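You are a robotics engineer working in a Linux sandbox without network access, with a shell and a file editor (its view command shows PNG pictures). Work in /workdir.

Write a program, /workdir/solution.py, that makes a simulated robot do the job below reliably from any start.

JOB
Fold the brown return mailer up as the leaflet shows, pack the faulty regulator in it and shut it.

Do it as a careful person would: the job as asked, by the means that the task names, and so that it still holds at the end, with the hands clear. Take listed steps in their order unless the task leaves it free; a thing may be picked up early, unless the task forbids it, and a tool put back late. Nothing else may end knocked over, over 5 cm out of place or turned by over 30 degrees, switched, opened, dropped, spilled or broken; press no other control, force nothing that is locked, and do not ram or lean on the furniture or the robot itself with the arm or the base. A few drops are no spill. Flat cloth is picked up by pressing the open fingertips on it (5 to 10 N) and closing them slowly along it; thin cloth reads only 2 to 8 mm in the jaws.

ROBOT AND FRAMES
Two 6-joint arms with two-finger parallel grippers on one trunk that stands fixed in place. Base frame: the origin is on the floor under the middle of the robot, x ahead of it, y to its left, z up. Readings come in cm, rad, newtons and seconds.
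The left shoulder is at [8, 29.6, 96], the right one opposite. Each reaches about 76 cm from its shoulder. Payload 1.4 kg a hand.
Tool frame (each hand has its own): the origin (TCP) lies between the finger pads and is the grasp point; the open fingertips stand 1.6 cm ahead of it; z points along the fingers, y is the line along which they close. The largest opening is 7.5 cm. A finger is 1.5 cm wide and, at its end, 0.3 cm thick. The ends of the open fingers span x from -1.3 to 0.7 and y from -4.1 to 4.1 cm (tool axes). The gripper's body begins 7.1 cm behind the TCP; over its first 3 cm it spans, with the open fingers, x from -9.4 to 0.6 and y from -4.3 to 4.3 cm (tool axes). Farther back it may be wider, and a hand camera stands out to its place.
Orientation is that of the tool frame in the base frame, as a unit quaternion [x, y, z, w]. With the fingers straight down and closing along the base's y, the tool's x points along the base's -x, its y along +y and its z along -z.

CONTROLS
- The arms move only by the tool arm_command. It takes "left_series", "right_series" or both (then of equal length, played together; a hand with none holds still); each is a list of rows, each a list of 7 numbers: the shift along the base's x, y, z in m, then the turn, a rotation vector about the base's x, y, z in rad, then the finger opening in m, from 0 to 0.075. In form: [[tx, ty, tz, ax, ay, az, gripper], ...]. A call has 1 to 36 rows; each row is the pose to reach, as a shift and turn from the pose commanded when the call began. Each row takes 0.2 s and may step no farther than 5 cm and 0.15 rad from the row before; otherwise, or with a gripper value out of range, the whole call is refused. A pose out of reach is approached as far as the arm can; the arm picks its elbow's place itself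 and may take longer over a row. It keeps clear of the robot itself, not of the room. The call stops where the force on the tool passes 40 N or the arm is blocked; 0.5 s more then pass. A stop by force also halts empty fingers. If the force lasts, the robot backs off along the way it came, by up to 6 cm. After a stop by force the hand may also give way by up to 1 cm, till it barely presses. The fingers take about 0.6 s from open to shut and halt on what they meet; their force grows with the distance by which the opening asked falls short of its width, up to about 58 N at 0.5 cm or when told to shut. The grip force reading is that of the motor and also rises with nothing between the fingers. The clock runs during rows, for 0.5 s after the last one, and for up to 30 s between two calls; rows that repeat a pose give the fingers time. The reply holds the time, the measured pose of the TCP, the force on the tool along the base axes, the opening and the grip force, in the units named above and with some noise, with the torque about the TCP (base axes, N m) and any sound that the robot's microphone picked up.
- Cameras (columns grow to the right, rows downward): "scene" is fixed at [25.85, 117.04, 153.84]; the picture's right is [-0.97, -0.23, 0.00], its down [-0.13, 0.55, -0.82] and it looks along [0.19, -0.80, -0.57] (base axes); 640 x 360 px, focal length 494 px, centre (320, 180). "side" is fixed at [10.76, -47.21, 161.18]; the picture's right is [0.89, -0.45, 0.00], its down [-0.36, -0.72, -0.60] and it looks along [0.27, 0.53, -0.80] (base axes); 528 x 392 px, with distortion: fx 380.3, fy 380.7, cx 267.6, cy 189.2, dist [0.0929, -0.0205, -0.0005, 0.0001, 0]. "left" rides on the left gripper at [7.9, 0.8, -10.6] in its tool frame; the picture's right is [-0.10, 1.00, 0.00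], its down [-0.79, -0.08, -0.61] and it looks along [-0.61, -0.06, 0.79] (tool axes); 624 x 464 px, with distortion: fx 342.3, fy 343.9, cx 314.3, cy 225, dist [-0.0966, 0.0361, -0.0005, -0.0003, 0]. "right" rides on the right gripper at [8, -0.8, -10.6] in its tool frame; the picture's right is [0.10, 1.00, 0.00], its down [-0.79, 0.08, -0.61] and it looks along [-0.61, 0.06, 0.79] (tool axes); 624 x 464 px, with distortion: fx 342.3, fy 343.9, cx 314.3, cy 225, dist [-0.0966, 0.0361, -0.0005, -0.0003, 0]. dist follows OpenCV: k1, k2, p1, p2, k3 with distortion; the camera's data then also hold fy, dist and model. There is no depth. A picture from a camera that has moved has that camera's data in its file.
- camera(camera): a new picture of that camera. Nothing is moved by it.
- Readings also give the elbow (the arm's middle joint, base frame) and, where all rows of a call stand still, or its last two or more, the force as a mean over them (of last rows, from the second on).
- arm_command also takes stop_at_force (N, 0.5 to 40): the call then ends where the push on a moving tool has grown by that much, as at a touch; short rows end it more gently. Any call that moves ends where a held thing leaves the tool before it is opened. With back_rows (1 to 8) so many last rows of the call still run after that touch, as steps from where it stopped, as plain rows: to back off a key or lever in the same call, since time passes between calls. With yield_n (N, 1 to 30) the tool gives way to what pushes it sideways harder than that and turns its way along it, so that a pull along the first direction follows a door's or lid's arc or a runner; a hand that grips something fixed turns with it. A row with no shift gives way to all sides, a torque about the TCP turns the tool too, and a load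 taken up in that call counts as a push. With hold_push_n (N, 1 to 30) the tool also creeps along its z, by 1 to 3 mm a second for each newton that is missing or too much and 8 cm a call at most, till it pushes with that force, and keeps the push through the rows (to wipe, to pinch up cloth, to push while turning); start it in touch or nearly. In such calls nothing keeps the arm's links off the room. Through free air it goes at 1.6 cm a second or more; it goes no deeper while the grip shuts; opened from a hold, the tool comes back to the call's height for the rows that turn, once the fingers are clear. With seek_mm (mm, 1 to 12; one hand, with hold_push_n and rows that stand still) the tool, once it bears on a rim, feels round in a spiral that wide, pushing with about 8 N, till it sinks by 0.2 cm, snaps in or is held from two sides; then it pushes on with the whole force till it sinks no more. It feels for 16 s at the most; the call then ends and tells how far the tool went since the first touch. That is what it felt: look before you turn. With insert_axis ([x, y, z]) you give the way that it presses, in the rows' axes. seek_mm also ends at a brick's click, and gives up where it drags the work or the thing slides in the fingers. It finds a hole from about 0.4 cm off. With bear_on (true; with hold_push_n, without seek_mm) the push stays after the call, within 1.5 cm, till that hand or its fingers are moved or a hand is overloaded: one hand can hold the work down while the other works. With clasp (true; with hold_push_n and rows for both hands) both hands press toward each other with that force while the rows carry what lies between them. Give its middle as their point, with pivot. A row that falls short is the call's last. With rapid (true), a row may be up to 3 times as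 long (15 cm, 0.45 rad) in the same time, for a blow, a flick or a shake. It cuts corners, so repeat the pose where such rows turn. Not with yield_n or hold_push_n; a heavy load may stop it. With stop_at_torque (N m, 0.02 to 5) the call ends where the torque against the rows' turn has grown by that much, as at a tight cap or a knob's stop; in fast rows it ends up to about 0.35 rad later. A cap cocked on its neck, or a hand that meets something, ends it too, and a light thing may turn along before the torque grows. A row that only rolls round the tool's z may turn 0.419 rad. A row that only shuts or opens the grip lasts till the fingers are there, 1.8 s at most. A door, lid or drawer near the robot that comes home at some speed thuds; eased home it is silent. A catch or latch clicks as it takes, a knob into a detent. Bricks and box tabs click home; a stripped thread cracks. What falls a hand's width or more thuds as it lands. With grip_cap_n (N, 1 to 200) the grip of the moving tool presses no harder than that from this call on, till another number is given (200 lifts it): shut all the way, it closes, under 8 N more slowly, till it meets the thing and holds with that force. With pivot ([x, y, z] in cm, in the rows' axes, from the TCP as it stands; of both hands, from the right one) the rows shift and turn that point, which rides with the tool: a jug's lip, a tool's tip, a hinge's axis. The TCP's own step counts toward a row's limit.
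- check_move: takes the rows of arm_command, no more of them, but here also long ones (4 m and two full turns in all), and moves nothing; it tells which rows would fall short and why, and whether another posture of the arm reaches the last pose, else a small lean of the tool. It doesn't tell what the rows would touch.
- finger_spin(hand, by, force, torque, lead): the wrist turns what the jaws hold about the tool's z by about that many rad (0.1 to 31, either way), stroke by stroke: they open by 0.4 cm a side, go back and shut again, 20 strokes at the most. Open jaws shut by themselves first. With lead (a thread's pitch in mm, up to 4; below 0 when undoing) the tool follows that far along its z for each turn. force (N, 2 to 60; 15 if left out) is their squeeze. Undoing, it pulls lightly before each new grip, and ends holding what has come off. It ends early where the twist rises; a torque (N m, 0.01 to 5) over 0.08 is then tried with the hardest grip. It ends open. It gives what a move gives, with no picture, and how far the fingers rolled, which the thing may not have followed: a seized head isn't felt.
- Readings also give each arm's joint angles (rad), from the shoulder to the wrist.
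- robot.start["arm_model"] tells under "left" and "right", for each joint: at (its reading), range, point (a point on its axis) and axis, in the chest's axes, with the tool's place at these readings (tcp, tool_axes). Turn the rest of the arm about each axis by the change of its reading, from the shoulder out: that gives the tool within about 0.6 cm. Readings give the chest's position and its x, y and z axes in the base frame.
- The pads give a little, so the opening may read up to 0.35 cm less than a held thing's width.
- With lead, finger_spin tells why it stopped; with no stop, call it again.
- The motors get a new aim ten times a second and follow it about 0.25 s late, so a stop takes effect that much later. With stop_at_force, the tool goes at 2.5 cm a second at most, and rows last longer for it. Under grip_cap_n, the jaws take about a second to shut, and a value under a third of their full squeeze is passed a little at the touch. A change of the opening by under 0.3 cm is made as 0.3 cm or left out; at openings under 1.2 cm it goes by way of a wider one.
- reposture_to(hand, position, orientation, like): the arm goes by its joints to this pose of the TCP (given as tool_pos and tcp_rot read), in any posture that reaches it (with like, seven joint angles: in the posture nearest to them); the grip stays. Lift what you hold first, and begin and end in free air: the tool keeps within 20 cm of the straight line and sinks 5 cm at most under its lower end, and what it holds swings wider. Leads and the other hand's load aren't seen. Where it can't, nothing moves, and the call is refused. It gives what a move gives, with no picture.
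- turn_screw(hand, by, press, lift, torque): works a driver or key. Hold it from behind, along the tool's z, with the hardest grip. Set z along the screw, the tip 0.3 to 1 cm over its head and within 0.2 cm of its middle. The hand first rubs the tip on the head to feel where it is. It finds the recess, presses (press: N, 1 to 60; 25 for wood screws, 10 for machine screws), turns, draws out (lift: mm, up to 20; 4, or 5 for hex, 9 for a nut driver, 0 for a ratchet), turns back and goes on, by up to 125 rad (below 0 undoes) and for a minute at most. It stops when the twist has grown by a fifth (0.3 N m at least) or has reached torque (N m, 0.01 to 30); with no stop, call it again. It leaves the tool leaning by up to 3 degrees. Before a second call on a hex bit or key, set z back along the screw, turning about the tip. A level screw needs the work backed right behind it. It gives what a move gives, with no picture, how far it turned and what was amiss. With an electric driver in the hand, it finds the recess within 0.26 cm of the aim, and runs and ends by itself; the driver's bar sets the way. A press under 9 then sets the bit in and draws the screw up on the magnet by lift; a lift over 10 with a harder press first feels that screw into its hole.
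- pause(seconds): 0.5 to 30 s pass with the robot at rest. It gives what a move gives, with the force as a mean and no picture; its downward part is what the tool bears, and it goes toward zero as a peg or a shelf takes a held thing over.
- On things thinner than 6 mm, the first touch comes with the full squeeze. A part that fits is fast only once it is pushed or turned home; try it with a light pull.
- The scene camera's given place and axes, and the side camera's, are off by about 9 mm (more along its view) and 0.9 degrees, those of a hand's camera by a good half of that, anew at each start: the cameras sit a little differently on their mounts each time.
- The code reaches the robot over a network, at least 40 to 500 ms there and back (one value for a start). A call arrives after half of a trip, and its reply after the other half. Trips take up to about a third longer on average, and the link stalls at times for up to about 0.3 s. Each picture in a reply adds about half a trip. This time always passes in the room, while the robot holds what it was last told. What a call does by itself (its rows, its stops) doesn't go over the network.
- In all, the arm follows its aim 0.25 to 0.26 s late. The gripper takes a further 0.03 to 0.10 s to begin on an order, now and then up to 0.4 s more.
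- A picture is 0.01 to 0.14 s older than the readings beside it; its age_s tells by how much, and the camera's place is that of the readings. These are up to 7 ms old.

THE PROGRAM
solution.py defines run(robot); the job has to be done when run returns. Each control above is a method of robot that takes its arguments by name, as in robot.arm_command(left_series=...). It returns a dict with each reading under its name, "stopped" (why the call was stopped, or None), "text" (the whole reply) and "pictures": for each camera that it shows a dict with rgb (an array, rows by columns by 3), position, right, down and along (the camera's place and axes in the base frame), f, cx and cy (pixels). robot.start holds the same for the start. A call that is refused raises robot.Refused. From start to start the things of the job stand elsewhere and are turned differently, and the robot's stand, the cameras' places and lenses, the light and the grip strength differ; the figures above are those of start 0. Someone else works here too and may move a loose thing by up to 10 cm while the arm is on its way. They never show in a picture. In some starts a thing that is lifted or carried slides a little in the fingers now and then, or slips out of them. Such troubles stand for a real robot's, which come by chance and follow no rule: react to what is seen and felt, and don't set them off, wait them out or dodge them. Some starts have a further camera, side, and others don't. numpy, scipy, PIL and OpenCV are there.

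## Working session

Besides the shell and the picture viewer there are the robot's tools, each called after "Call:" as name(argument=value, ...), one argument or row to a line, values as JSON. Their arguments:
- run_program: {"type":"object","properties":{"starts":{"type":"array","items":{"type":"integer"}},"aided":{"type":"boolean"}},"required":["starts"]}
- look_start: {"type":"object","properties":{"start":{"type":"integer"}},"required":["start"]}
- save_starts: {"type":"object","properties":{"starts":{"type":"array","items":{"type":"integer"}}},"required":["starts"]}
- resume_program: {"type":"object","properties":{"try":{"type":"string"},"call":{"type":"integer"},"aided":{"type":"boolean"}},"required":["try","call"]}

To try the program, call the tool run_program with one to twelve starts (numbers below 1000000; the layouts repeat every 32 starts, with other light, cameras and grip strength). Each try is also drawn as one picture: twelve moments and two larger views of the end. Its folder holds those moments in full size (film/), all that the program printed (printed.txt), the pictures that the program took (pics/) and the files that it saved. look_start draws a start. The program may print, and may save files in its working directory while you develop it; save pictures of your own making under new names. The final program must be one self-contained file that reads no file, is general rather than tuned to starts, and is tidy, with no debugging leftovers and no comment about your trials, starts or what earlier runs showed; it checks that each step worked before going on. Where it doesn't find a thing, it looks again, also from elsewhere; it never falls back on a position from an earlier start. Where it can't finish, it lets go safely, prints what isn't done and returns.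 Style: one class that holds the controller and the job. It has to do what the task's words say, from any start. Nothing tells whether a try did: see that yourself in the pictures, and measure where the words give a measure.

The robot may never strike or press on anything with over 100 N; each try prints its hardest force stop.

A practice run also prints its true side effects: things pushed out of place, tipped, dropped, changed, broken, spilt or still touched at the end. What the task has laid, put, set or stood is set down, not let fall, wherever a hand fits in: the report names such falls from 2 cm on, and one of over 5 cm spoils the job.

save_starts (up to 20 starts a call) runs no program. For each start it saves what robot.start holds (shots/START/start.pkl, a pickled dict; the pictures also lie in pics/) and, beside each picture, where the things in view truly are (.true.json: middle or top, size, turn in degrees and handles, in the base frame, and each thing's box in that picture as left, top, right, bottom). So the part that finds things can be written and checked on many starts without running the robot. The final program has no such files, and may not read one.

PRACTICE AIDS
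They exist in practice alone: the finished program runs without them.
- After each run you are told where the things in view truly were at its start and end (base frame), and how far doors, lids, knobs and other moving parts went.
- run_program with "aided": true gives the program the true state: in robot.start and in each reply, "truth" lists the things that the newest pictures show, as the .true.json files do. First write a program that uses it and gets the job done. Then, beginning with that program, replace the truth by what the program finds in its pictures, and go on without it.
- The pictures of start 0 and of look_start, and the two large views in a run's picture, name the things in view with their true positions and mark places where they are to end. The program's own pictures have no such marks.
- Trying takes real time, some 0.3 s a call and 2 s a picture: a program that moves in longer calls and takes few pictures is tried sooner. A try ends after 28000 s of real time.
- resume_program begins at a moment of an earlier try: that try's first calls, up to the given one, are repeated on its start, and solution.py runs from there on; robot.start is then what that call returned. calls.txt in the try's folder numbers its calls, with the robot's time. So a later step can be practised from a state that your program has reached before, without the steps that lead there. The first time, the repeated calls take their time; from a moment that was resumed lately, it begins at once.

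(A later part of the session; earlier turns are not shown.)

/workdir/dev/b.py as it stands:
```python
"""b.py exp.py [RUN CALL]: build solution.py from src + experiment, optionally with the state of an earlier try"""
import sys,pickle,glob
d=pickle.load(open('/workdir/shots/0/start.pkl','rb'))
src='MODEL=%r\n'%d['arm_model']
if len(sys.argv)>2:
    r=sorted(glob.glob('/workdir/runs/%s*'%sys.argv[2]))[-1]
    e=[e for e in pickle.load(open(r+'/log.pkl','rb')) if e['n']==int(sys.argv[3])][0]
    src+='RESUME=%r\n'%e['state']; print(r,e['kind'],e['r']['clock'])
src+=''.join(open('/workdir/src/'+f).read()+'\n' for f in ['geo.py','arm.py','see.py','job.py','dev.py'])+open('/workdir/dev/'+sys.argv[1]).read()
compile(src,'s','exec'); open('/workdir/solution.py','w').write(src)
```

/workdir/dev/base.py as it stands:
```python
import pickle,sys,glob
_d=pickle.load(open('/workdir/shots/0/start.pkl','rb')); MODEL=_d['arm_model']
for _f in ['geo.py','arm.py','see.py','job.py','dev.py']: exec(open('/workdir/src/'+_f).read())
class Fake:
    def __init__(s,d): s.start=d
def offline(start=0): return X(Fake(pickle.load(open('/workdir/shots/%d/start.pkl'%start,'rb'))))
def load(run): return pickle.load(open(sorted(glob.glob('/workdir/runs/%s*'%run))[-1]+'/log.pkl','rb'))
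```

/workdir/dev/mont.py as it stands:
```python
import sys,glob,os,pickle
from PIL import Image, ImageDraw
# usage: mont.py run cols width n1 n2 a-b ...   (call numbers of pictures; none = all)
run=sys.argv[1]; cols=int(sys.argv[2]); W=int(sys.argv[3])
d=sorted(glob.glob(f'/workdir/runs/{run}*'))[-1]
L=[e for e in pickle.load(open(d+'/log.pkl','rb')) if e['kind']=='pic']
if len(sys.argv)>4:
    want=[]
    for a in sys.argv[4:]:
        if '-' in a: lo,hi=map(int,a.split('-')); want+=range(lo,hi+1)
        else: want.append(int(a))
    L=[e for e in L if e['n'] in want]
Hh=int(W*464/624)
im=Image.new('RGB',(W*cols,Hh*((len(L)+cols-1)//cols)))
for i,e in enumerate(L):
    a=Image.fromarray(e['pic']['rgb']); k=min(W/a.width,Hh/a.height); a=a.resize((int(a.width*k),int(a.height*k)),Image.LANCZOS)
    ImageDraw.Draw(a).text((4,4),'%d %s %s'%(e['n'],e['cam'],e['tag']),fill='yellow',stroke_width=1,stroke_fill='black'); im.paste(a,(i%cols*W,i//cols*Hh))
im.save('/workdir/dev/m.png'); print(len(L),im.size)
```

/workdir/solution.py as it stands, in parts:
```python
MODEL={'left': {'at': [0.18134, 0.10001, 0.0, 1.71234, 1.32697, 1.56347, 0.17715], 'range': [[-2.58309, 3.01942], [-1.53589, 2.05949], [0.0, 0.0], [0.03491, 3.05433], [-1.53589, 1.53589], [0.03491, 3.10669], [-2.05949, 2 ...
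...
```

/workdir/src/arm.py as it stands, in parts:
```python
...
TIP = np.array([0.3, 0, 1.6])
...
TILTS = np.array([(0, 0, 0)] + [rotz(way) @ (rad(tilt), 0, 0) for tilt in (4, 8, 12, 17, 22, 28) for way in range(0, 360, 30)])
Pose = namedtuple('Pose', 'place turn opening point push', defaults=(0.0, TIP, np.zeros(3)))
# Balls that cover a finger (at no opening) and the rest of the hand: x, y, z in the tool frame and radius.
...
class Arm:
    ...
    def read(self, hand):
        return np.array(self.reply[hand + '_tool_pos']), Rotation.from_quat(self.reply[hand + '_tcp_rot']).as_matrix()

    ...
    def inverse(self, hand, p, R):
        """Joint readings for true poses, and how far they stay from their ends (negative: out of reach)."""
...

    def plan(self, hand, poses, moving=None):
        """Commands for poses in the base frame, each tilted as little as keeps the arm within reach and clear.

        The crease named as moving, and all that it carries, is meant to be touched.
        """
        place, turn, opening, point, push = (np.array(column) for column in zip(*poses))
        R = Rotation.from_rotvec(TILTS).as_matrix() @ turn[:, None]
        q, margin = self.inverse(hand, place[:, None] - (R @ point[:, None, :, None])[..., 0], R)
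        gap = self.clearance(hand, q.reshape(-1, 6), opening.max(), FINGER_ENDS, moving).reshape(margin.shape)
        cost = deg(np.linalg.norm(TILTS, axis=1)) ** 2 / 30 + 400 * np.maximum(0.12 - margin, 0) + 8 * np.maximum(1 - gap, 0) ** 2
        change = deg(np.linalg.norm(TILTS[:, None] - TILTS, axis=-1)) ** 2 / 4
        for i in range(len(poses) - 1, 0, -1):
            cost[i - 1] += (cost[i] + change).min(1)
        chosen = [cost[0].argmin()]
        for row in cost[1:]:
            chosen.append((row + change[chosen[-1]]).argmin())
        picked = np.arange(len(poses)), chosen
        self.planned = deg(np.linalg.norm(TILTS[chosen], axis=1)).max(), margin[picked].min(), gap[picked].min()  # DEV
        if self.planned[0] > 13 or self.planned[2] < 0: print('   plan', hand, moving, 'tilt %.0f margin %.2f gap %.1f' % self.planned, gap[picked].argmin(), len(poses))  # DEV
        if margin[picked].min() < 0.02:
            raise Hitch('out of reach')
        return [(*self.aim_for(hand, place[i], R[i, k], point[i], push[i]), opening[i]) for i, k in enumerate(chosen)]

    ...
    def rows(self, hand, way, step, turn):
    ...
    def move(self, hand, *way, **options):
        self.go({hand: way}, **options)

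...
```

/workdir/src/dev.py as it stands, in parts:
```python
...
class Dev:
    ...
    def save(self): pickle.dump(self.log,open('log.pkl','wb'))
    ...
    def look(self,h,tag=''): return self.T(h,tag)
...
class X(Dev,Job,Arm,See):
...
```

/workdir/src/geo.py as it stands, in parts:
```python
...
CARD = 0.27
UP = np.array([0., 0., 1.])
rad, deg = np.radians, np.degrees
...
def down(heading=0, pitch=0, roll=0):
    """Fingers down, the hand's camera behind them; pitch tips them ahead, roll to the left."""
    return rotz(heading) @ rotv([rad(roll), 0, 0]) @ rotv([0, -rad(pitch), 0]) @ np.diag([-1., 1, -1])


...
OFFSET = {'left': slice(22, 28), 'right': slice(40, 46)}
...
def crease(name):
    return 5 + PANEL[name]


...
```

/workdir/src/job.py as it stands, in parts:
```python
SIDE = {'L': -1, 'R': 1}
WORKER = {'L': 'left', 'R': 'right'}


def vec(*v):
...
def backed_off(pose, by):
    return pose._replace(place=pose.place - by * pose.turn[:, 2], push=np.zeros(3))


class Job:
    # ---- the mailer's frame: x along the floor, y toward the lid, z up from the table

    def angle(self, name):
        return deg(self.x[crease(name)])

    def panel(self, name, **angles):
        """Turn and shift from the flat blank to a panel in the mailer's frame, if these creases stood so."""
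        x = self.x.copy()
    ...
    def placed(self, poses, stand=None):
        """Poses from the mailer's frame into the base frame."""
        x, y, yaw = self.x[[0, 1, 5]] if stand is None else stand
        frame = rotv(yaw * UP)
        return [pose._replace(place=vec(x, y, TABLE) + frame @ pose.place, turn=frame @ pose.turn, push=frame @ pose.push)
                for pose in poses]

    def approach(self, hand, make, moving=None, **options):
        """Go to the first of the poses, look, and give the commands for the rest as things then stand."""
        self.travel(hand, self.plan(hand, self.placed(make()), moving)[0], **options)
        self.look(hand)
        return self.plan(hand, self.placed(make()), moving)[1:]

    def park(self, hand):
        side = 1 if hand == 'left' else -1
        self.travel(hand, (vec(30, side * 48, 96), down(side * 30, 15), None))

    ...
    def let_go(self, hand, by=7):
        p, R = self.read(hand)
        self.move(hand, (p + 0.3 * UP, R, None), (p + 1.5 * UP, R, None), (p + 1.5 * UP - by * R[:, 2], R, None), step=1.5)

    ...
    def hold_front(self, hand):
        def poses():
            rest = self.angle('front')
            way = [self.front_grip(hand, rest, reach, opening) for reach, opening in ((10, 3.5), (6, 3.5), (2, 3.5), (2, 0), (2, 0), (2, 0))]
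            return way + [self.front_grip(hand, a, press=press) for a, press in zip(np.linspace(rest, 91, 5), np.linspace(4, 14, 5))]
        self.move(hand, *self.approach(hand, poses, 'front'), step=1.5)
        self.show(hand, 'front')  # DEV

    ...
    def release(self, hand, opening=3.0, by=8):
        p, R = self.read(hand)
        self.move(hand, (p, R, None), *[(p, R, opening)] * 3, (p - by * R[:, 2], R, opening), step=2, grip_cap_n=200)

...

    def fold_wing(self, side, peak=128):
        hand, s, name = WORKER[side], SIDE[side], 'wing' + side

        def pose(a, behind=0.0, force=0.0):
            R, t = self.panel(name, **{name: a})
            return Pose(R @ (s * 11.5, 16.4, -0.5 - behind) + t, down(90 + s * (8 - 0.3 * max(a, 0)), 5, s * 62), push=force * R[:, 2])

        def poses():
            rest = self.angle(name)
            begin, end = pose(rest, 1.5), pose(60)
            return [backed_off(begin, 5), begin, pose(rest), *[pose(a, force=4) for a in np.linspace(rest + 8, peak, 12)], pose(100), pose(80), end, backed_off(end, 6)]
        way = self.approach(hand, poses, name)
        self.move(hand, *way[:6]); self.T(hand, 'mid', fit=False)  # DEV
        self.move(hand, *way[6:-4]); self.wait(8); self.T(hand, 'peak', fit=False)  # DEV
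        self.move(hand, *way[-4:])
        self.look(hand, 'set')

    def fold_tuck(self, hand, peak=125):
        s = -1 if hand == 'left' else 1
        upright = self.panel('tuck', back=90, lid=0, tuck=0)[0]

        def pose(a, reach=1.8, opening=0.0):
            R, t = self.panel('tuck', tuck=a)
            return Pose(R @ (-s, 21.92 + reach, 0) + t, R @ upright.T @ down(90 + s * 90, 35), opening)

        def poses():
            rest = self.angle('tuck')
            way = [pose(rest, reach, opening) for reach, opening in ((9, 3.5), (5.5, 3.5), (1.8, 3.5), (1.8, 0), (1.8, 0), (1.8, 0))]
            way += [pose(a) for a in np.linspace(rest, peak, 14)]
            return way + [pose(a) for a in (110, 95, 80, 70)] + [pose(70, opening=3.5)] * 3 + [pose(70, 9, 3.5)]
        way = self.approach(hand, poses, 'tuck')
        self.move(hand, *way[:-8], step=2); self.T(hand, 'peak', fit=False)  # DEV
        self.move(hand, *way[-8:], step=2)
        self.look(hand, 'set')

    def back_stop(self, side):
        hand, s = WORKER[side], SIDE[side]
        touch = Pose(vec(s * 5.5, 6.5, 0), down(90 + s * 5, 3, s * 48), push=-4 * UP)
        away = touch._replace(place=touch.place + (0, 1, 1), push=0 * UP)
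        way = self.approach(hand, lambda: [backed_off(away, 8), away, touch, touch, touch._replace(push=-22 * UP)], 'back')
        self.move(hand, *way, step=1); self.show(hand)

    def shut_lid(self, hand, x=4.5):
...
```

View /workdir/dev/m.png

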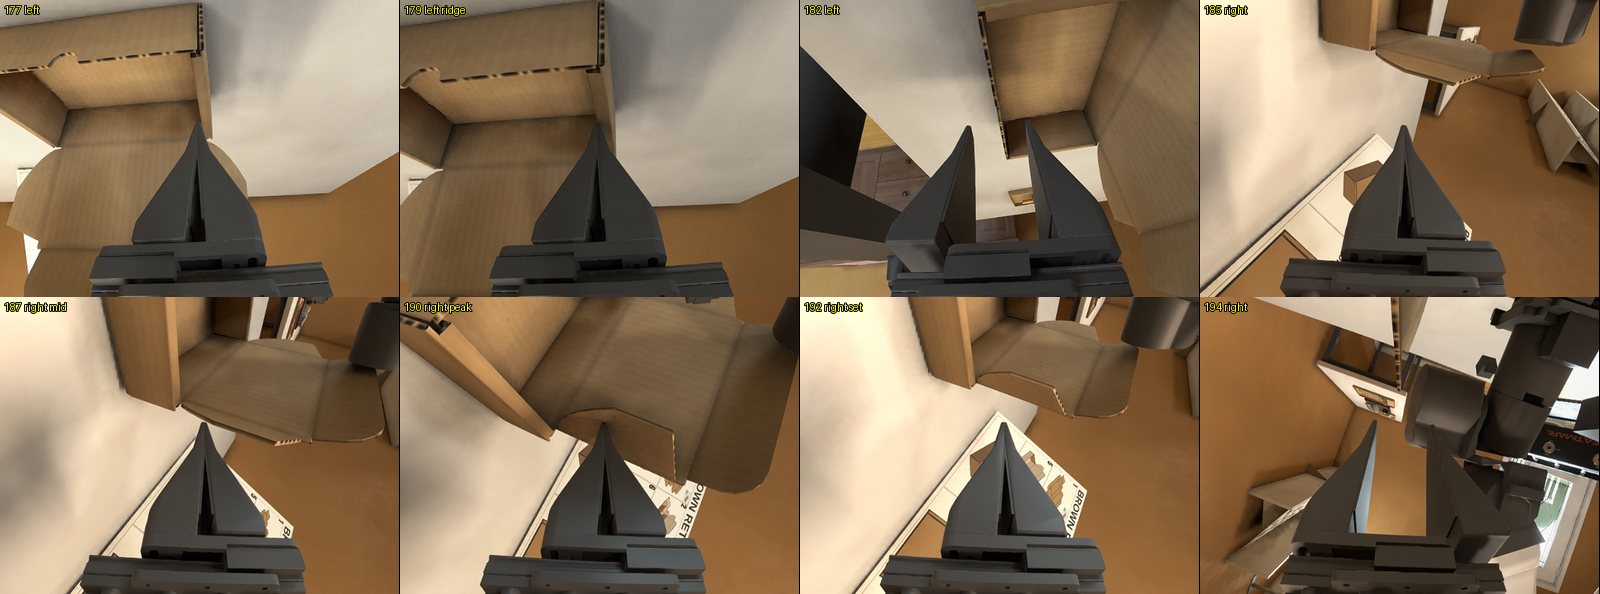

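View /workdir/dev/leaf.png

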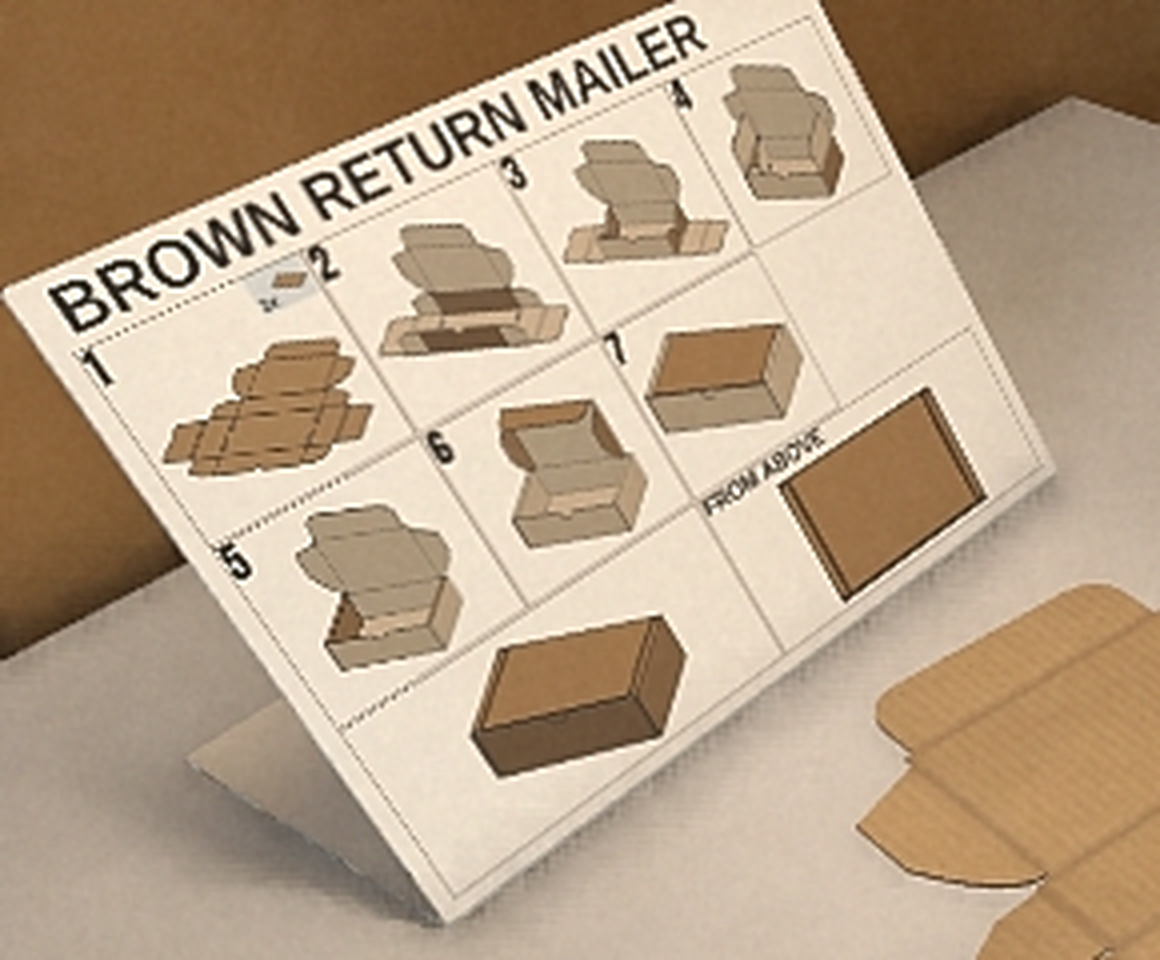

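```bash
cd /workdir
python3 - <<'E'
import re
s=open('src/job.py').read()
a=s.index('    def fold_tuck'); b=s.index('    def back_stop')
s=s[:a]+'''    def fold_tuck(self, side, peak=122, pitch=65):
        hand, s = WORKER[side], SIDE[side]
        upright = self.panel('tuck', back=90, lid=0, tuck=0)[0]

        def pose(a, out=0.0, opening=0.0, press=0.0):
            R, t = self.panel('tuck', tuck=a)
            return backed_off(Pose(R @ (s * 4.5, 23.4, 0) + t, R @ upright.T @ down(90 + s * 90, pitch), opening), out)._replace(push=-press * UP)

        def poses():
            rest = self.angle('tuck')
            way = [pose(rest, out, opening) for out, opening in ((8, 3.5), (4, 3.5), (0, 3.5), (0, 0), (0, 0), (0, 0))]
            way += [pose(a, press=4) for a in np.linspace(rest, peak, 14)]
            return way + [pose(a) for a in (110, 95, 80, 68)] + [pose(68, 0, 3)] * 3 + [pose(68, 8, 3)]
        way = self.approach(hand, poses, 'lid')
        self.move(hand, *way[:-8], step=2); self.wait(8); self.T(hand, 'peak', fit=False)  # DEV
        self.move(hand, *way[-8:], step=2)
        self.look(hand, 'set')

'''+s[b:]
s=s.replace("def fold_wing(self, side, peak=128)","def fold_wing(self, side, peak=160)")
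open('src/job.py','w').write(s)
E
cat > dev/off.py <<'E'
"""offline dry run of an experiment from a logged state: prints the planner's verdicts only"""
exec(open('/workdir/dev/base.py').read())
class Dry(X):
    def T(self,*a,**k): pass
    def show(self,*a,**k): pass
    def wait(self,s): pass
    def note(self,*a,**k): pass
    def go(self,ways,**k):
        for h,w in ways.items():
            p,R,g=self.rows(h,w,3,.13)[-1]; self.aim[h]=p,R; self.opening[h]=g
            q=self.inverse(h,p,R)[0]+self.x[OFFSET[h]]
            self.reply[h+'_tool_pos']=p; self.reply[h+'_tcp_rot']=Rotation.from_matrix(R).as_quat(); self.reply[h+'_joint angles']=np.insert(q,2,0)
    def plan(self,h,poses,moving=None,**k):
        try: return X.plan(self,h,poses,moving,**k)
        finally: print('  plan',h,moving,len(poses),'tilt %.0f margin %.2f gap %.1f'%self.planned)
def dry(run,n):
    e=[e for e in load(run) if e['n']==n][0]
    c=Dry(Fake(dict(e['r'],arm_model=MODEL))); c.__dict__.update(pickle.loads(e['state'])); return c
def setang(c,**a):
    for k,v in a.items(): c.x[crease(k)]=rad(v)
E
cat > /tmp/t.py <<'E'
exec(open('/workdir/dev/off.py').read())
for p in (45,65,80):
    c=dry('046',179); c.let_go('left'); c.park('left'); print(p)
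    try: c.fold_tuck('R',pitch=p)
    except Hitch as e: print(e)
setang(c,tuck=65); c.park('right'); c.hold_front('left'); c.fold_wing('R'); setang(c,wingR=88); c.park('right'); c.release('left'); c.park('left')
c.hold_front('right'); c.fold_wing('L'); setang(c,wingL=88); c.release('right'); c.park('right'); c.park('left'); c.back_stop('R'); c.shut_lid('left')
E
python3 /tmp/t.py
```

```text
45
   plan right lid tilt 17 margin 0.15 gap 2.7 19 28
  plan right lid 28 tilt 17 margin 0.15 gap 2.7
   plan right lid tilt 17 margin 0.15 gap 2.7 19 28
  plan right lid 28 tilt 17 margin 0.15 gap 2.7
65
  plan right lid 28 tilt 8 margin 0.12 gap 1.5
  plan right lid 28 tilt 8 margin 0.12 gap 1.5
80
  plan right lid 28 tilt 0 margin 0.12 gap 2.4
  plan right lid 28 tilt 0 margin 0.12 gap 2.4
  plan left front 11 tilt 8 margin 0.69 gap 0.5
  plan left front 11 tilt 8 margin 0.69 gap 0.5
  plan right wingR 19 tilt 4 margin 0.22 gap 2.6
  plan right wingR 19 tilt 4 margin 0.22 gap 2.6
  plan right front 11 tilt 0 margin 0.20 gap 2.5
  plan right front 11 tilt 0 margin 0.20 gap 2.5
   plan left wingL tilt 28 margin 0.12 gap 2.6 14 19
  plan left wingL 19 tilt 28 margin 0.12 gap 2.6
   plan left wingL tilt 28 margin 0.12 gap 2.6 14 19
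  plan left wingL 19 tilt 28 margin 0.12 gap 2.6
  plan right back 5 tilt 12 margin 0.11 gap 0.3
  plan right back 5 tilt 12 margin 0.11 gap 0.3
  plan left lid 27 tilt 4 margin 0.13 gap 4.3
  plan left lid 27 tilt 4 margin 0.13 gap 4.3
```

```bash
cd /workdir; sed -i 's/peak=122, pitch=65/peak=122, pitch=80/' src/job.py; cat > dev/i1.py <<'E'
def run(robot):
    c=X(robot)
    try:
        c.let_go('left'); c.park('left'); c.fold_tuck('R'); c.park('right')
        c.hold_front('left'); c.fold_wing('R'); c.park('right'); c.release('left',3.5); c.park('left')
        c.hold_front('right'); c.fold_wing('L'); c.park('left'); c.release('right',3.5); c.park('right'); c.T('scene')
        c.back_stop('R'); c.shut_lid('left'); c.let_go('right'); c.park('left'); c.park('right'); c.wait(10); c.T('scene')
    except Hitch as e: print('HITCH',e)
    finally: c.save()
E
python3 dev/b.py i1.py 046 179
```

```text
/workdir/runs/046_start21 pic 442.5
```

Call:
resume_program(
  try="046_start21",
  call=179,
  aided=true,
)

```text
start 21: the program ran to its end; ended at 616 s after 67 calls; force stops 1, the hardest at 43 N; side effects: none; picture: runs/047_start21/film.png
truly, at the start (base frame, cm): brown return mailer middle [44.0, 16.5, 74.1], turned -2.0 degrees; faulty regulator middle [47.3, -27.8, 76.0], turned 5.0 degrees; brown return mailer inside top [44.0, 16.9, 74.3], turned -2.0 degrees; brown return mailer left front ear middle [32.3, 8.6, 74.1], turned to -0.0 degrees (shut 90.0, open 0.0); brown return mailer front wall middle [43.8, 8.2, 74.1], turned to 0.0 degrees (shut 90.0, open 0.0); brown return mailer left lid wing middle [34.3, 33.3, 74.1], turned to 0.0 degrees (shut 90.0, open 0.0); regulator tray middle [46.9, -27.8, 74.7], turned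 5.0 degrees; brown return mailer left outer wall middle [32.0, 16.8, 74.1], turned to -0.0 degrees (shut 90.0, open 0.0); brown return mailer left wall top middle [29.0, 16.9, 74.1], turned to 0.0 degrees (shut 90.0, open 0.0); brown return mailer tuck flap middle [44.6, 40.7, 74.1], turned to -0.0 degrees (shut 90.0, open 0.0); brown return mailer left inner wall middle [26.1, 17.0, 74.1], turned to 0.0 degrees (shut 90.0, open 0.0); brown return mailer left back ear middle [32.8, 25.0, 74.1], turned to 0.0 degrees (shut 90.0, open 0.0); brown return mailer right front ear middle [55.2, 8.0, 74.1], turned to -0.0 degrees (shut 90.0, open 0.0); brown return mailer lid middle [44.4, 32.9, 74.1], turned to -0.0 degrees (shut 90.0, open 0.0); brown return mailer back wall middle [44.2, 24.8, 74.1], turned to -0.0 degrees (shut 90.0, open 0.0); brown return mailer right outer wall middle [56.0, 16.2, 74.1], turned to -0.0 degrees (shut 90.0, open 0.0)
truly, at the end (base frame, cm): brown return mailer middle [41.4, 18.4, 74.2], turned -87.0 degrees; faulty regulator middle [47.3, -27.8, 76.0], turned 5.0 degrees; brown return mailer inside top [41.8, 18.5, 74.3], turned -87.0 degrees; brown return mailer left lid wing middle [41.2, 28.5, 81.8], turned to -10.1 degrees (shut 90.0, open 0.0); brown return mailer left wall top middle [40.8, 27.5, 79.4], turned to 95.1 degrees (shut 90.0, open 0.0); brown return mailer left outer wall middle [40.8, 27.8, 76.8], turned to 89.5 degrees (shut 90.0, open 0.0); brown return mailer tuck flap middle [36.3, 18.1, 81.2], turned to 99.7 degrees (shut 90.0, open 0.0); brown return mailer lid middle [41.8, 18.5, 81.5], turned to 68.0 degrees (shut 90.0, open 0.0); regulator tray middle [46.9, -27.8, 74.7], turned 5.0 degrees; brown return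 mailer front wall middle [35.6, 18.1, 76.8], turned to 87.5 degrees (shut 90.0, open 0.0); brown return mailer back wall middle [47.0, 18.8, 76.8], turned to 90.6 degrees (shut 90.0, open 0.0); brown return mailer right wall top middle [41.9, 9.4, 79.5], turned to 85.4 degrees (shut 90.0, open 0.0); brown return mailer right lid wing middle [42.6, 8.5, 82.2], turned to -21.9 degrees (shut 90.0, open 0.0); brown return mailer right front ear middle [38.6, 9.3, 76.8], turned to 89.5 degrees (shut 90.0, open 0.0); brown return mailer right inner wall middle [41.9, 9.8, 76.9], turned to 93.8 degrees (shut 90.0, open 0.0); brown return mailer right outer wall middle [41.9, 9.1, 76.8], turned to 89.4 degrees (shut 90.0, open 0.0)
truly, parts that move: brown return mailer left front ear turns from 90 (shut) to 0 (open) degrees: -0 at the start, -0 to 90 on the way, 89.5 at the end; brown return mailer front wall turns from 90 (shut) to 0 (open) degrees: 0 at the start, 0 to 91.5 on the way, 87.5 at the end; brown return mailer left lid wing turns from 90 (shut) to 0 (open) degrees: 0 at the start, -25.2 to 49.7 on the way, -10.1 at the end; brown return mailer left outer wall turns from 90 (shut) to 0 (open) degrees: -0 at the start, -0 to 90.5 on the way, 89.5 at the end; brown return mailer left wall top turns from 90 (shut) to 0 (open) degrees: 0 at the start, 0 to 95.5 on the way, 95.1 at the end; brown return mailer tuck flap turns from 90 (shut) to 0 (open) degrees: -0 at the start, -0 to 124.4 on the way, 99.7 at the end; brown return mailer left inner wall turns from 90 (shut) to 0 (open) degrees: 0 at the start, 0 to 99.5 on the way, 84.6 at the end; brown return mailer left back ear turns from 90 (shut) to 0 (open) degrees: 0 at the start, 0 to 90 on the way, 89.5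 at the end
#183  r (44.5 18.5 -88)  n41 0.1
#186 peak r (44.9 18.9 -87) front 89 back 90 lid 9 tuck 111 
#188 set r (44.8 18.6 -88) lid 1 tuck 65 n82 0.1
#191  l (44.8 18.6 -88)  n85 0.4
#192 front left tip [-3.59 -6.34  1.34] F [-1.16 -2.07 16.5 ] w 0.22
#194  r (44.6 18.5 -89 t9) lid -1 n50 0.3
#196 mid r (44.6 18.5 -89 t9)  
#199 peak r (44.9 18.7 -87 t9) front 88 lid -3 wingR -6 
#201 set r (44.9 18.7 -87 t9) wingR -1 n53 0.1
#206  r (44.4 18.2 -88) lid -1 n80 0.3
#207 front right tip [ 4.01 -6.14  1.3 ] F [ 3.37 -3.33 15.9 ] w 0.22
   plan left wingL tilt 28 margin 0.19 gap 2.5 14 19
#209  l (43.7 18.2 -88) front 91 n58 0.3
   plan left wingL tilt 22 margin 0.07 gap 2.5 14 19
#211 mid l (43.6 18.3 -87) lid 15 wingL 16 
#214 peak l (43.9 17.5 -90) lid 10 topL 93 wingL 50 
#216 set l (43.1 18.3 -85) lid 4 wingL 27 n75 0.2
#220  s (43.2 18.3 -85) tuck 62 
   plan right back tilt 17 margin 0.14 gap 0.2 2 5
#222  r (43.2 18.3 -85)  n41 0.1
   plan right back tilt 17 margin 0.15 gap 0.2 2 5
#223  right tip [ 5.94  6.13 -0.65] F [ 3.89  1.97 20.5 ] w 0.0
#225  l (43.2 18.3 -85)  n47 0.2
#227 shut l (43.2 18.3 -85) lid 12 tuck 102 
#227  left tip [ 4.41  1.72 15.07] F [1.99 5.34 2.9 ] w 4.15
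#229 shut l (43.2 18.3 -85) lid 36 tuck 109 topL 95 wingL 24 wingR -4 
#229  left tip [ 4.56 -1.29 12.29] F [1.06 3.92 5.9 ] w 3.52
#231 shut l (43.2 18.4 -85) lid 48 tuck 124 innerL 84 wingL 8 topR 82 innerR 98 wingR -12 
#231  left tip [ 4.9  -1.9  10.11] F [-1.85 -0.44  7.3 ] w 3.54
#233 shut l (43.2 18.4 -85) lid 60 wingL -3 topR 84 innerR 95 wingR -17 
#233  left tip [ 4.99 -2.65  8.56] F [-0.01  1.    5.6 ] w 3.56
#235 shut l (43.3 18.4 -85) lid 73 tuck 116 wingL -14 wingR -25 
#235  left tip [ 4.88 -3.3   6.74] F [-2.23 -4.72 10.5 ] w 3.88
#237 shut l (42.4 18.2 -85) front 86 lid 81 tuck 95 wingL -20 wingR -29 
#237  left tip [ 4.72 -3.51  6.08] F [-1.32 -1.5   7.1 ] w 4.91
#239 shut l (42.4 18.2 -85) lid 89 tuck 90 wingL -25 wingR -34 
#239  left tip [ 4.54 -3.86  5.12] F [-1.89 -1.05 24.5 ] w 4.9
#241 set l (41.4 18.4 -87) front 88 lid 68 tuck 100 wingL -10 wingR -22 n65 0.3
#246  s (41.4 18.4 -87)
```

```bash
cd /workdir; python3 dev/mont.py 047 4 400 183 186 188 209 211 214 225 227 231 235 237 239
```

```text
12 (1600, 891)
```

View /workdir/dev/m.png

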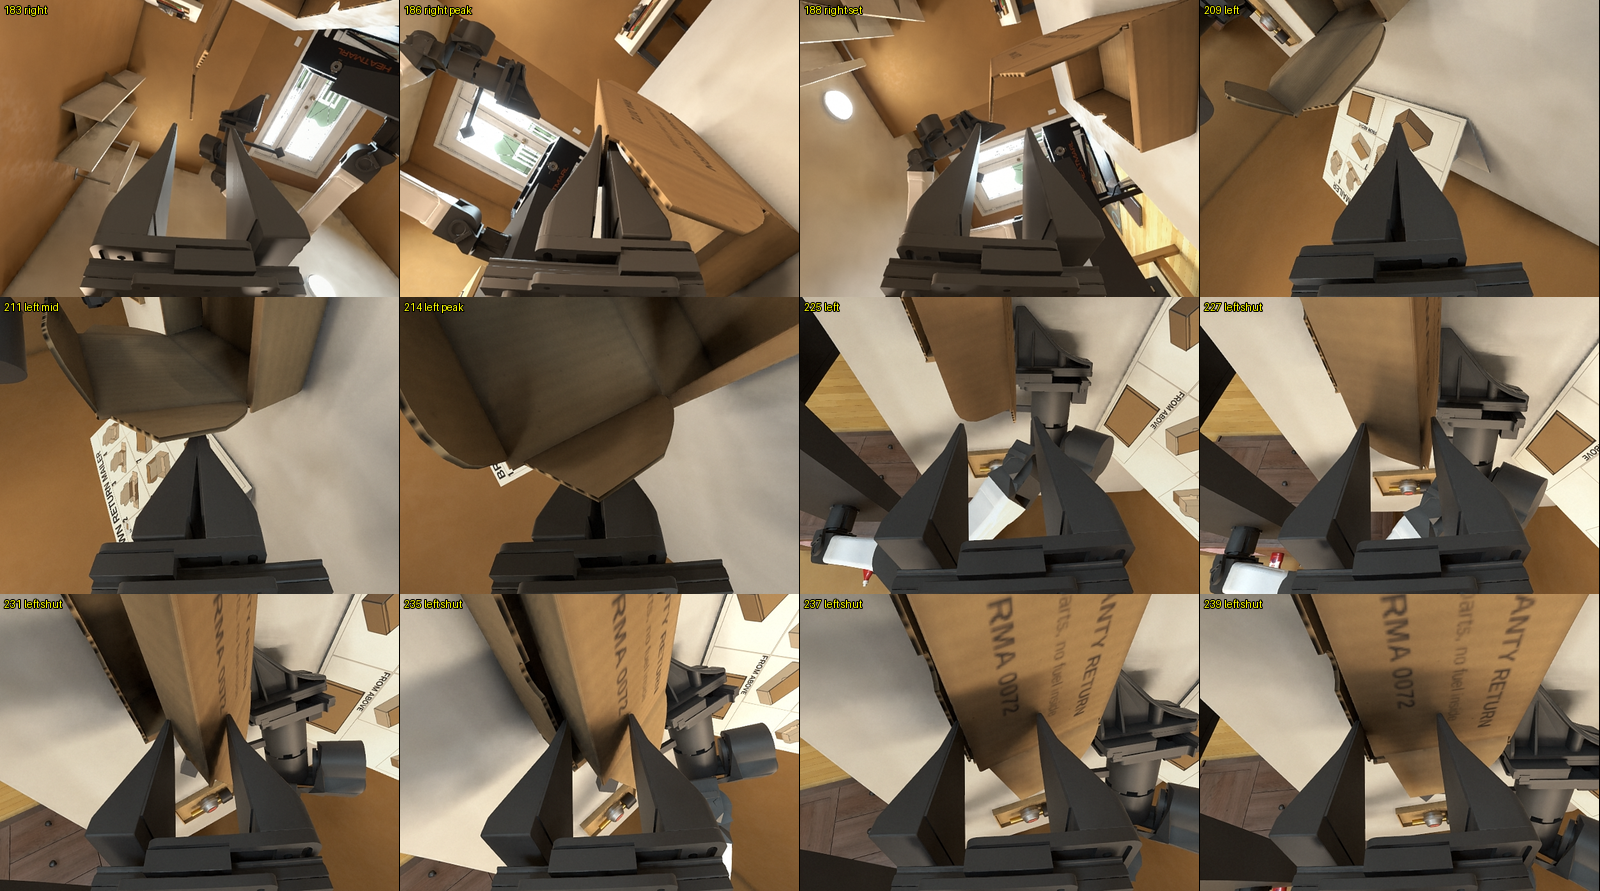

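```bash
cd /workdir
cat > /tmp/t.py <<'E'
exec(open('/workdir/dev/off.py').read())
c=dry('046',179); c.let_go('left'); c.park('left'); print(deg(c.arm['left']['range']).T)
for side in 'LR':
  s=SIDE[side]; h=WORKER[side]
  for a in (0,60,110,160):
    R,t=c.panel('wing'+side,**{'wing'+side:a}); p=R@(s*11.3,14.8,-.5)+t; print(side,a,p)
    for head,pitch,roll in ((8,5,62),(0,5,62),(0,5,50),(0,15,62),(0,25,62),(0,35,62),(0,25,50),(-15,15,62),(-15,25,55),(-30,5,62)):
        o=[]
        for stand in ((43,12),(43,22),(47,12),(47,22)):
            P=c.placed([Pose(p,down(90+s*head,pitch,s*roll))],(*stand,rad(-90)))[0]
            q,m=c.inverse(h,P.place-P.turn@TIP,P.turn); o.append(m)
        if a in(0,160): print('   ',head,pitch,roll,np.array(o),deg(q).round(),down(90+s*head,pitch,s*roll)[:,2])
E
python3 /tmp/t.py
```

```text
[[-148.  -88.    2.  -88.    2. -118.]
 [ 173.  118.  175.   88.  178.  118.]]
L 0 [-11.3    6.41   9.26]
    8 5 62 [-0.01 -0.55 -0.46 -1.16] [-20.  87.  15. 111.  35. -42.] [ 0.88 -0.04 -0.47]
    0 5 62 [ 0.41 -0.31  0.1  -0.68] [-21.  86.  15. 103.  31. -32.] [ 0.88  0.09 -0.47]
    0 5 50 [ 0.53  0.08  0.25 -0.36] [-19.  82.  15.  95.  41. -21.] [ 0.76  0.09 -0.64]
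    0 15 62 [0.44 0.32 0.44 0.09] [-23.  76.  34.  80.  27. -19.] [ 0.85  0.26 -0.45]
    0 25 62 [0.46 0.4  0.47 0.4 ] [-24.  57.  73.  41.  25.  -2.] [ 0.8   0.42 -0.43]
    0 35 62 [0.54 0.4  0.55 0.42] [-25.  47.  96.   6.  26.  17.] [ 0.72  0.57 -0.38]
    0 25 50 [0.67 0.59 0.67 0.6 ] [-22.  50.  78.  37.  36.  -1.] [ 0.69  0.42 -0.58]
    -15 15 62 [0.52 0.44 0.53 0.45] [-24.  53.  81.  30.  28.  11.] [ 0.76  0.47 -0.45]
    -15 25 55 [0.74 0.59 0.75 0.61] [-23.  41. 100.   5.  37.  23.] [ 0.61  0.6  -0.52]
    -30 5 62 [0.57 0.47 0.59 0.48] [-25.  50.  88.  20.  30.  22.] [ 0.72  0.52 -0.47]
L 60 [-10.18   3.47   9.4 ]
L 110 [-7.61  2.83  9.44]
L 160 [-5.46  4.38  9.36]
    8 5 62 [ 0.43 -0.12  0.16 -0.42] [-15.  86.  15. 105.  32. -34.] [ 0.88 -0.04 -0.47]
    0 5 62 [0.45 0.24 0.45 0.03] [-16.  76.  34.  86.  29. -22.] [ 0.88  0.09 -0.47]
    0 5 50 [0.66 0.43 0.66 0.27] [-14.  65.  49.  73.  40. -13.] [ 0.76  0.09 -0.64]
    0 15 62 [0.47 0.43 0.47 0.43] [-17.  57.  71.  51.  27.  -7.] [ 0.85  0.26 -0.45]
    0 25 62 [0.54 0.42 0.54 0.43] [-18.  46.  94.  18.  27.  11.] [ 0.8   0.42 -0.43]
    0 35 62 [0.65 0.46 0.66 0.48] [-19.  40. 112. -13.  29.  28.] [ 0.72  0.57 -0.38]
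    0 25 50 [0.74 0.62 0.74 0.63] [-16.  41.  96.  21.  38.   8.] [ 0.69  0.42 -0.58]
    -15 15 62 [0.61 0.47 0.61 0.48] [-18.  43. 100.  10.  30.  22.] [ 0.76  0.47 -0.45]
    -15 25 55 [0.74 0.66 0.85 0.68] [-16.  34. 115.  -9.  41.  32.] [ 0.61  0.6  -0.52]
    -30 5 62 [0.67 0.51 0.67 0.53] [-18.  41. 105.   2.  32.  33.] [ 0.72  0.52 -0.47]
R 0 [11.3   6.41  9.26]
    8 5 62 [ 0.55  0.48  0.23 -0.09] [26. 88. 13. 43. 38. 42.] [-0.88 -0.04 -0.47]
    0 5 62 [0.62 0.74 0.61 0.38] [26. 71. 50. 15. 43. 53.] [-0.88  0.09 -0.47]
    0 5 50 [0.81 0.58 0.49 0.04] [28. 77. 27. 42. 53. 45.] [-0.76  0.09 -0.64]
    0 15 62 [0.75 0.9  0.73 0.87] [28. 61. 71. -6. 52. 60.] [-0.85  0.26 -0.45]
    0 25 62 [0.92 0.91 0.89 0.93] [ 30.  56.  84. -21.  62.  65.] [-0.8   0.42 -0.43]
    0 35 62 [0.77 0.86 0.88 0.88] [ 32.  53.  94. -32.  74.  68.] [-0.72  0.57 -0.38]
    0 25 50 [1.07 1.05 1.05 1.08] [32. 54. 76. -1. 70. 56.] [-0.69  0.42 -0.58]
    -15 15 62 [0.91 0.79 0.93 0.82] [ 31.  54.  87. -21.  67.  71.] [-0.76  0.47 -0.45]
    -15 25 55 [0.92 0.81 0.94 0.83] [ 35.  50.  90. -18.  82.  70.] [-0.61  0.6  -0.52]
    -30 5 62 [0.78 0.66 0.8  0.69] [ 31.  53.  90. -23.  71.  79.] [-0.72  0.52 -0.47]
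R 60 [10.18  3.47  9.4 ]
R 110 [7.61 2.83 9.44]
R 160 [5.46 4.38 9.36]
    8 5 62 [ 0.61  0.4   0.39 -0.14] [32. 89. 13. 37. 41. 50.] [-0.88 -0.04 -0.47]
    0 5 62 [0.7  0.79 0.68 0.29] [33. 73. 45. 13. 48. 59.] [-0.88  0.09 -0.47]
    0 5 50 [ 0.87  0.43  0.54 -0.09] [34. 85. 13. 45. 56. 51.] [-0.76  0.09 -0.64]
    0 15 62 [0.86 0.91 0.83 0.79] [34. 64. 66. -6. 57. 64.] [-0.85  0.26 -0.45]
    0 25 62 [0.94 0.85 0.97 0.87] [ 36.  59.  79. -20.  68.  68.] [-0.8   0.42 -0.43]
    0 35 62 [0.76 0.8  0.87 0.83] [ 39.  56.  88. -30.  80.  71.] [-0.72  0.57 -0.38]
    0 25 50 [1.08 0.97 1.11 0.9 ] [38. 58. 70.  0. 75. 61.] [-0.69  0.42 -0.58]
    -15 15 62 [0.82 0.73 0.85 0.75] [ 37.  57.  81. -20.  73.  75.] [-0.76  0.47 -0.45]
    -15 25 55 [0.83 0.74 0.86 0.77] [ 41.  53.  83. -15.  88.  74.] [-0.61  0.6  -0.52]
    -30 5 62 [0.69 0.6  0.72 0.63] [ 38.  56.  84. -21.  77.  82.] [-0.72  0.52 -0.47]
```

```bash
cd /workdir; python3 - <<'E'
s=open('src/arm.py').read()
s=s.replace('''    def plan(self, hand, poses, moving=None):
        """Commands for poses in the base frame, each tilted as little as keeps the arm within reach and clear.

        The crease named as moving, and all that it carries, is meant to be touched.
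        """
        place, turn, opening, point, push = (np.array(column) for column in zip(*poses))
        R = Rotation.from_rotvec(TILTS).as_matrix() @ turn[:, None]
''','''    def plan(self, hand, poses, moving=None, pinch=False):
        """Commands for poses in the base frame, each tilted as little as keeps the arm within reach and clear.

        The crease named as moving, and all that it carries, is meant to be touched.
        A pinch keeps one tilt throughout, and that in the plane of the pads.
        """
        place, turn, opening, point, push = (np.array(column) for column in zip(*poses))
        tilts = PITCHES if pinch else TILTS
        R = Rotation.from_rotvec(tilts).as_matrix()
        R = turn[:, None] @ R if pinch else R @ turn[:, None]
''')
s=s.replace('''deg(np.linalg.norm(TILTS, axis=1)) ** 2 / 30''','''deg(np.linalg.norm(tilts, axis=1)) ** 2 / 30''')
s=s.replace('''change = deg(np.linalg.norm(TILTS[:, None] - TILTS, axis=-1)) ** 2 / 4''','''change = deg(np.linalg.norm(tilts[:, None] - tilts, axis=-1)) ** 2 * (1000 if pinch else 0.25)''')
s=s.replace("np.linalg.norm(TILTS[chosen], axis=1)","np.linalg.norm(tilts[chosen], axis=1)")
s=s.replace("Pose = namedtuple","PITCHES = np.outer(rad(np.arange(-28, 29, 4)), (0, 1, 0))\nPose = namedtuple")
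open('src/arm.py','w').write(s)
s=open('src/job.py').read()
s=s.replace('''    def approach(self, hand, make, moving=None, **options):''','''    def approach(self, hand, make, moving=None, pinch=False, **options):''')
s=s.replace("self.placed(make()), moving)","self.placed(make()), moving, pinch)")
s=s.replace("self.approach(hand, poses, 'front'), step=1.5)","self.approach(hand, poses, 'front', True), step=1.5)")
s=s.replace("""        way = self.approach(hand, poses, 'lid')
        self.move(hand, *way[:-8]""","""        way = self.approach(hand, poses, 'lid', True)
        self.move(hand, *way[:-8]""")
s=s.replace('''class Job:''','''def nudge(frame, point, turn, behind=0.0, force=0.0):
    """Shut fingers on a panel's outer face."""
    R, t = frame
    offset = ((BLADE - TIP) @ turn.T @ R[:, 2]).max() + CARD / 2 + behind
    return Pose(R @ (*point, -offset) + t, turn, push=force * R[:, 2])


class Job:''')
s=s.replace("WORKER = {'L': 'left', 'R': 'right'}\n","WORKER = {'L': 'left', 'R': 'right'}\nBLADE = np.array([(-1.5, -0.45, 0.3), (-1.5, 0.45, 0.3), (0.6, -0.45, 0.3), (0.6, 0.45, 0.3), (0.6, 0, 1.6), (-0.8, 0, 1.6)])\n")
a=s.index('    def fold_wing'); b=s.index('    def fold_tuck')
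s=s[:a]+'''    def fold_wing(self, side, peak=162):
        hand, s, name = WORKER[side], SIDE[side], 'wing' + side

        def pose(a, behind=0.0, force=0.0):
            frame = self.panel(name, lid=self.angle('lid') + 1.8 * force * np.cos(rad(a)), **{name: a})
            return nudge(frame, (s * 11.2, 15.0), down(90, np.interp(a, [60, 150], [12, 35]), s * 60), behind, force)

        def poses():
            rest = self.angle(name)
            begin, end = pose(rest, 1.8), pose(70)
            return [backed_off(begin, 5), begin, pose(rest, 0.3), *[pose(a, force=5) for a in np.linspace(rest, peak, 16)], pose(125), pose(100), end, backed_off(end, 6)]
        way = self.approach(hand, poses, 'lid')
        self.move(hand, *way[:8]); self.T(hand, 'mid', fit=False)  # DEV
        self.move(hand, *way[8:-4]); self.wait(10); self.T(hand, 'peak', fit=False)  # DEV
        self.move(hand, *way[-4:])
        self.look(hand, 'set')

'''+s[b:]
open('src/job.py','w').write(s)
s=open('dev/off.py').read()
s=s.replace("def plan(self,h,poses,moving=None,**k):","def plan(self,h,poses,moving=None,*a,**k):").replace("X.plan(self,h,poses,moving,**k)","X.plan(self,h,poses,moving,*a,**k)")
open('dev/off.py','w').write(s)
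E
cat > dev/i1.py <<'E'
def run(robot):
    c=X(robot)
    try:
        c.park('right')
        c.hold_front('left'); c.fold_wing('R'); c.park('right'); c.release('left',3.5); c.park('left')
        c.hold_front('right'); c.fold_wing('L'); c.park('left'); c.release('right',3.5); c.park('right'); c.T('scene')
        c.back_stop('R'); c.shut_lid('left'); c.let_go('right'); c.park('left'); c.park('right'); c.wait(10); c.T('scene')
    except Hitch as e: print('HITCH',e)
    finally: c.save()
E
python3 dev/b.py i1.py 047 188
```

```text
/workdir/runs/047_start21 pic 475.0
```

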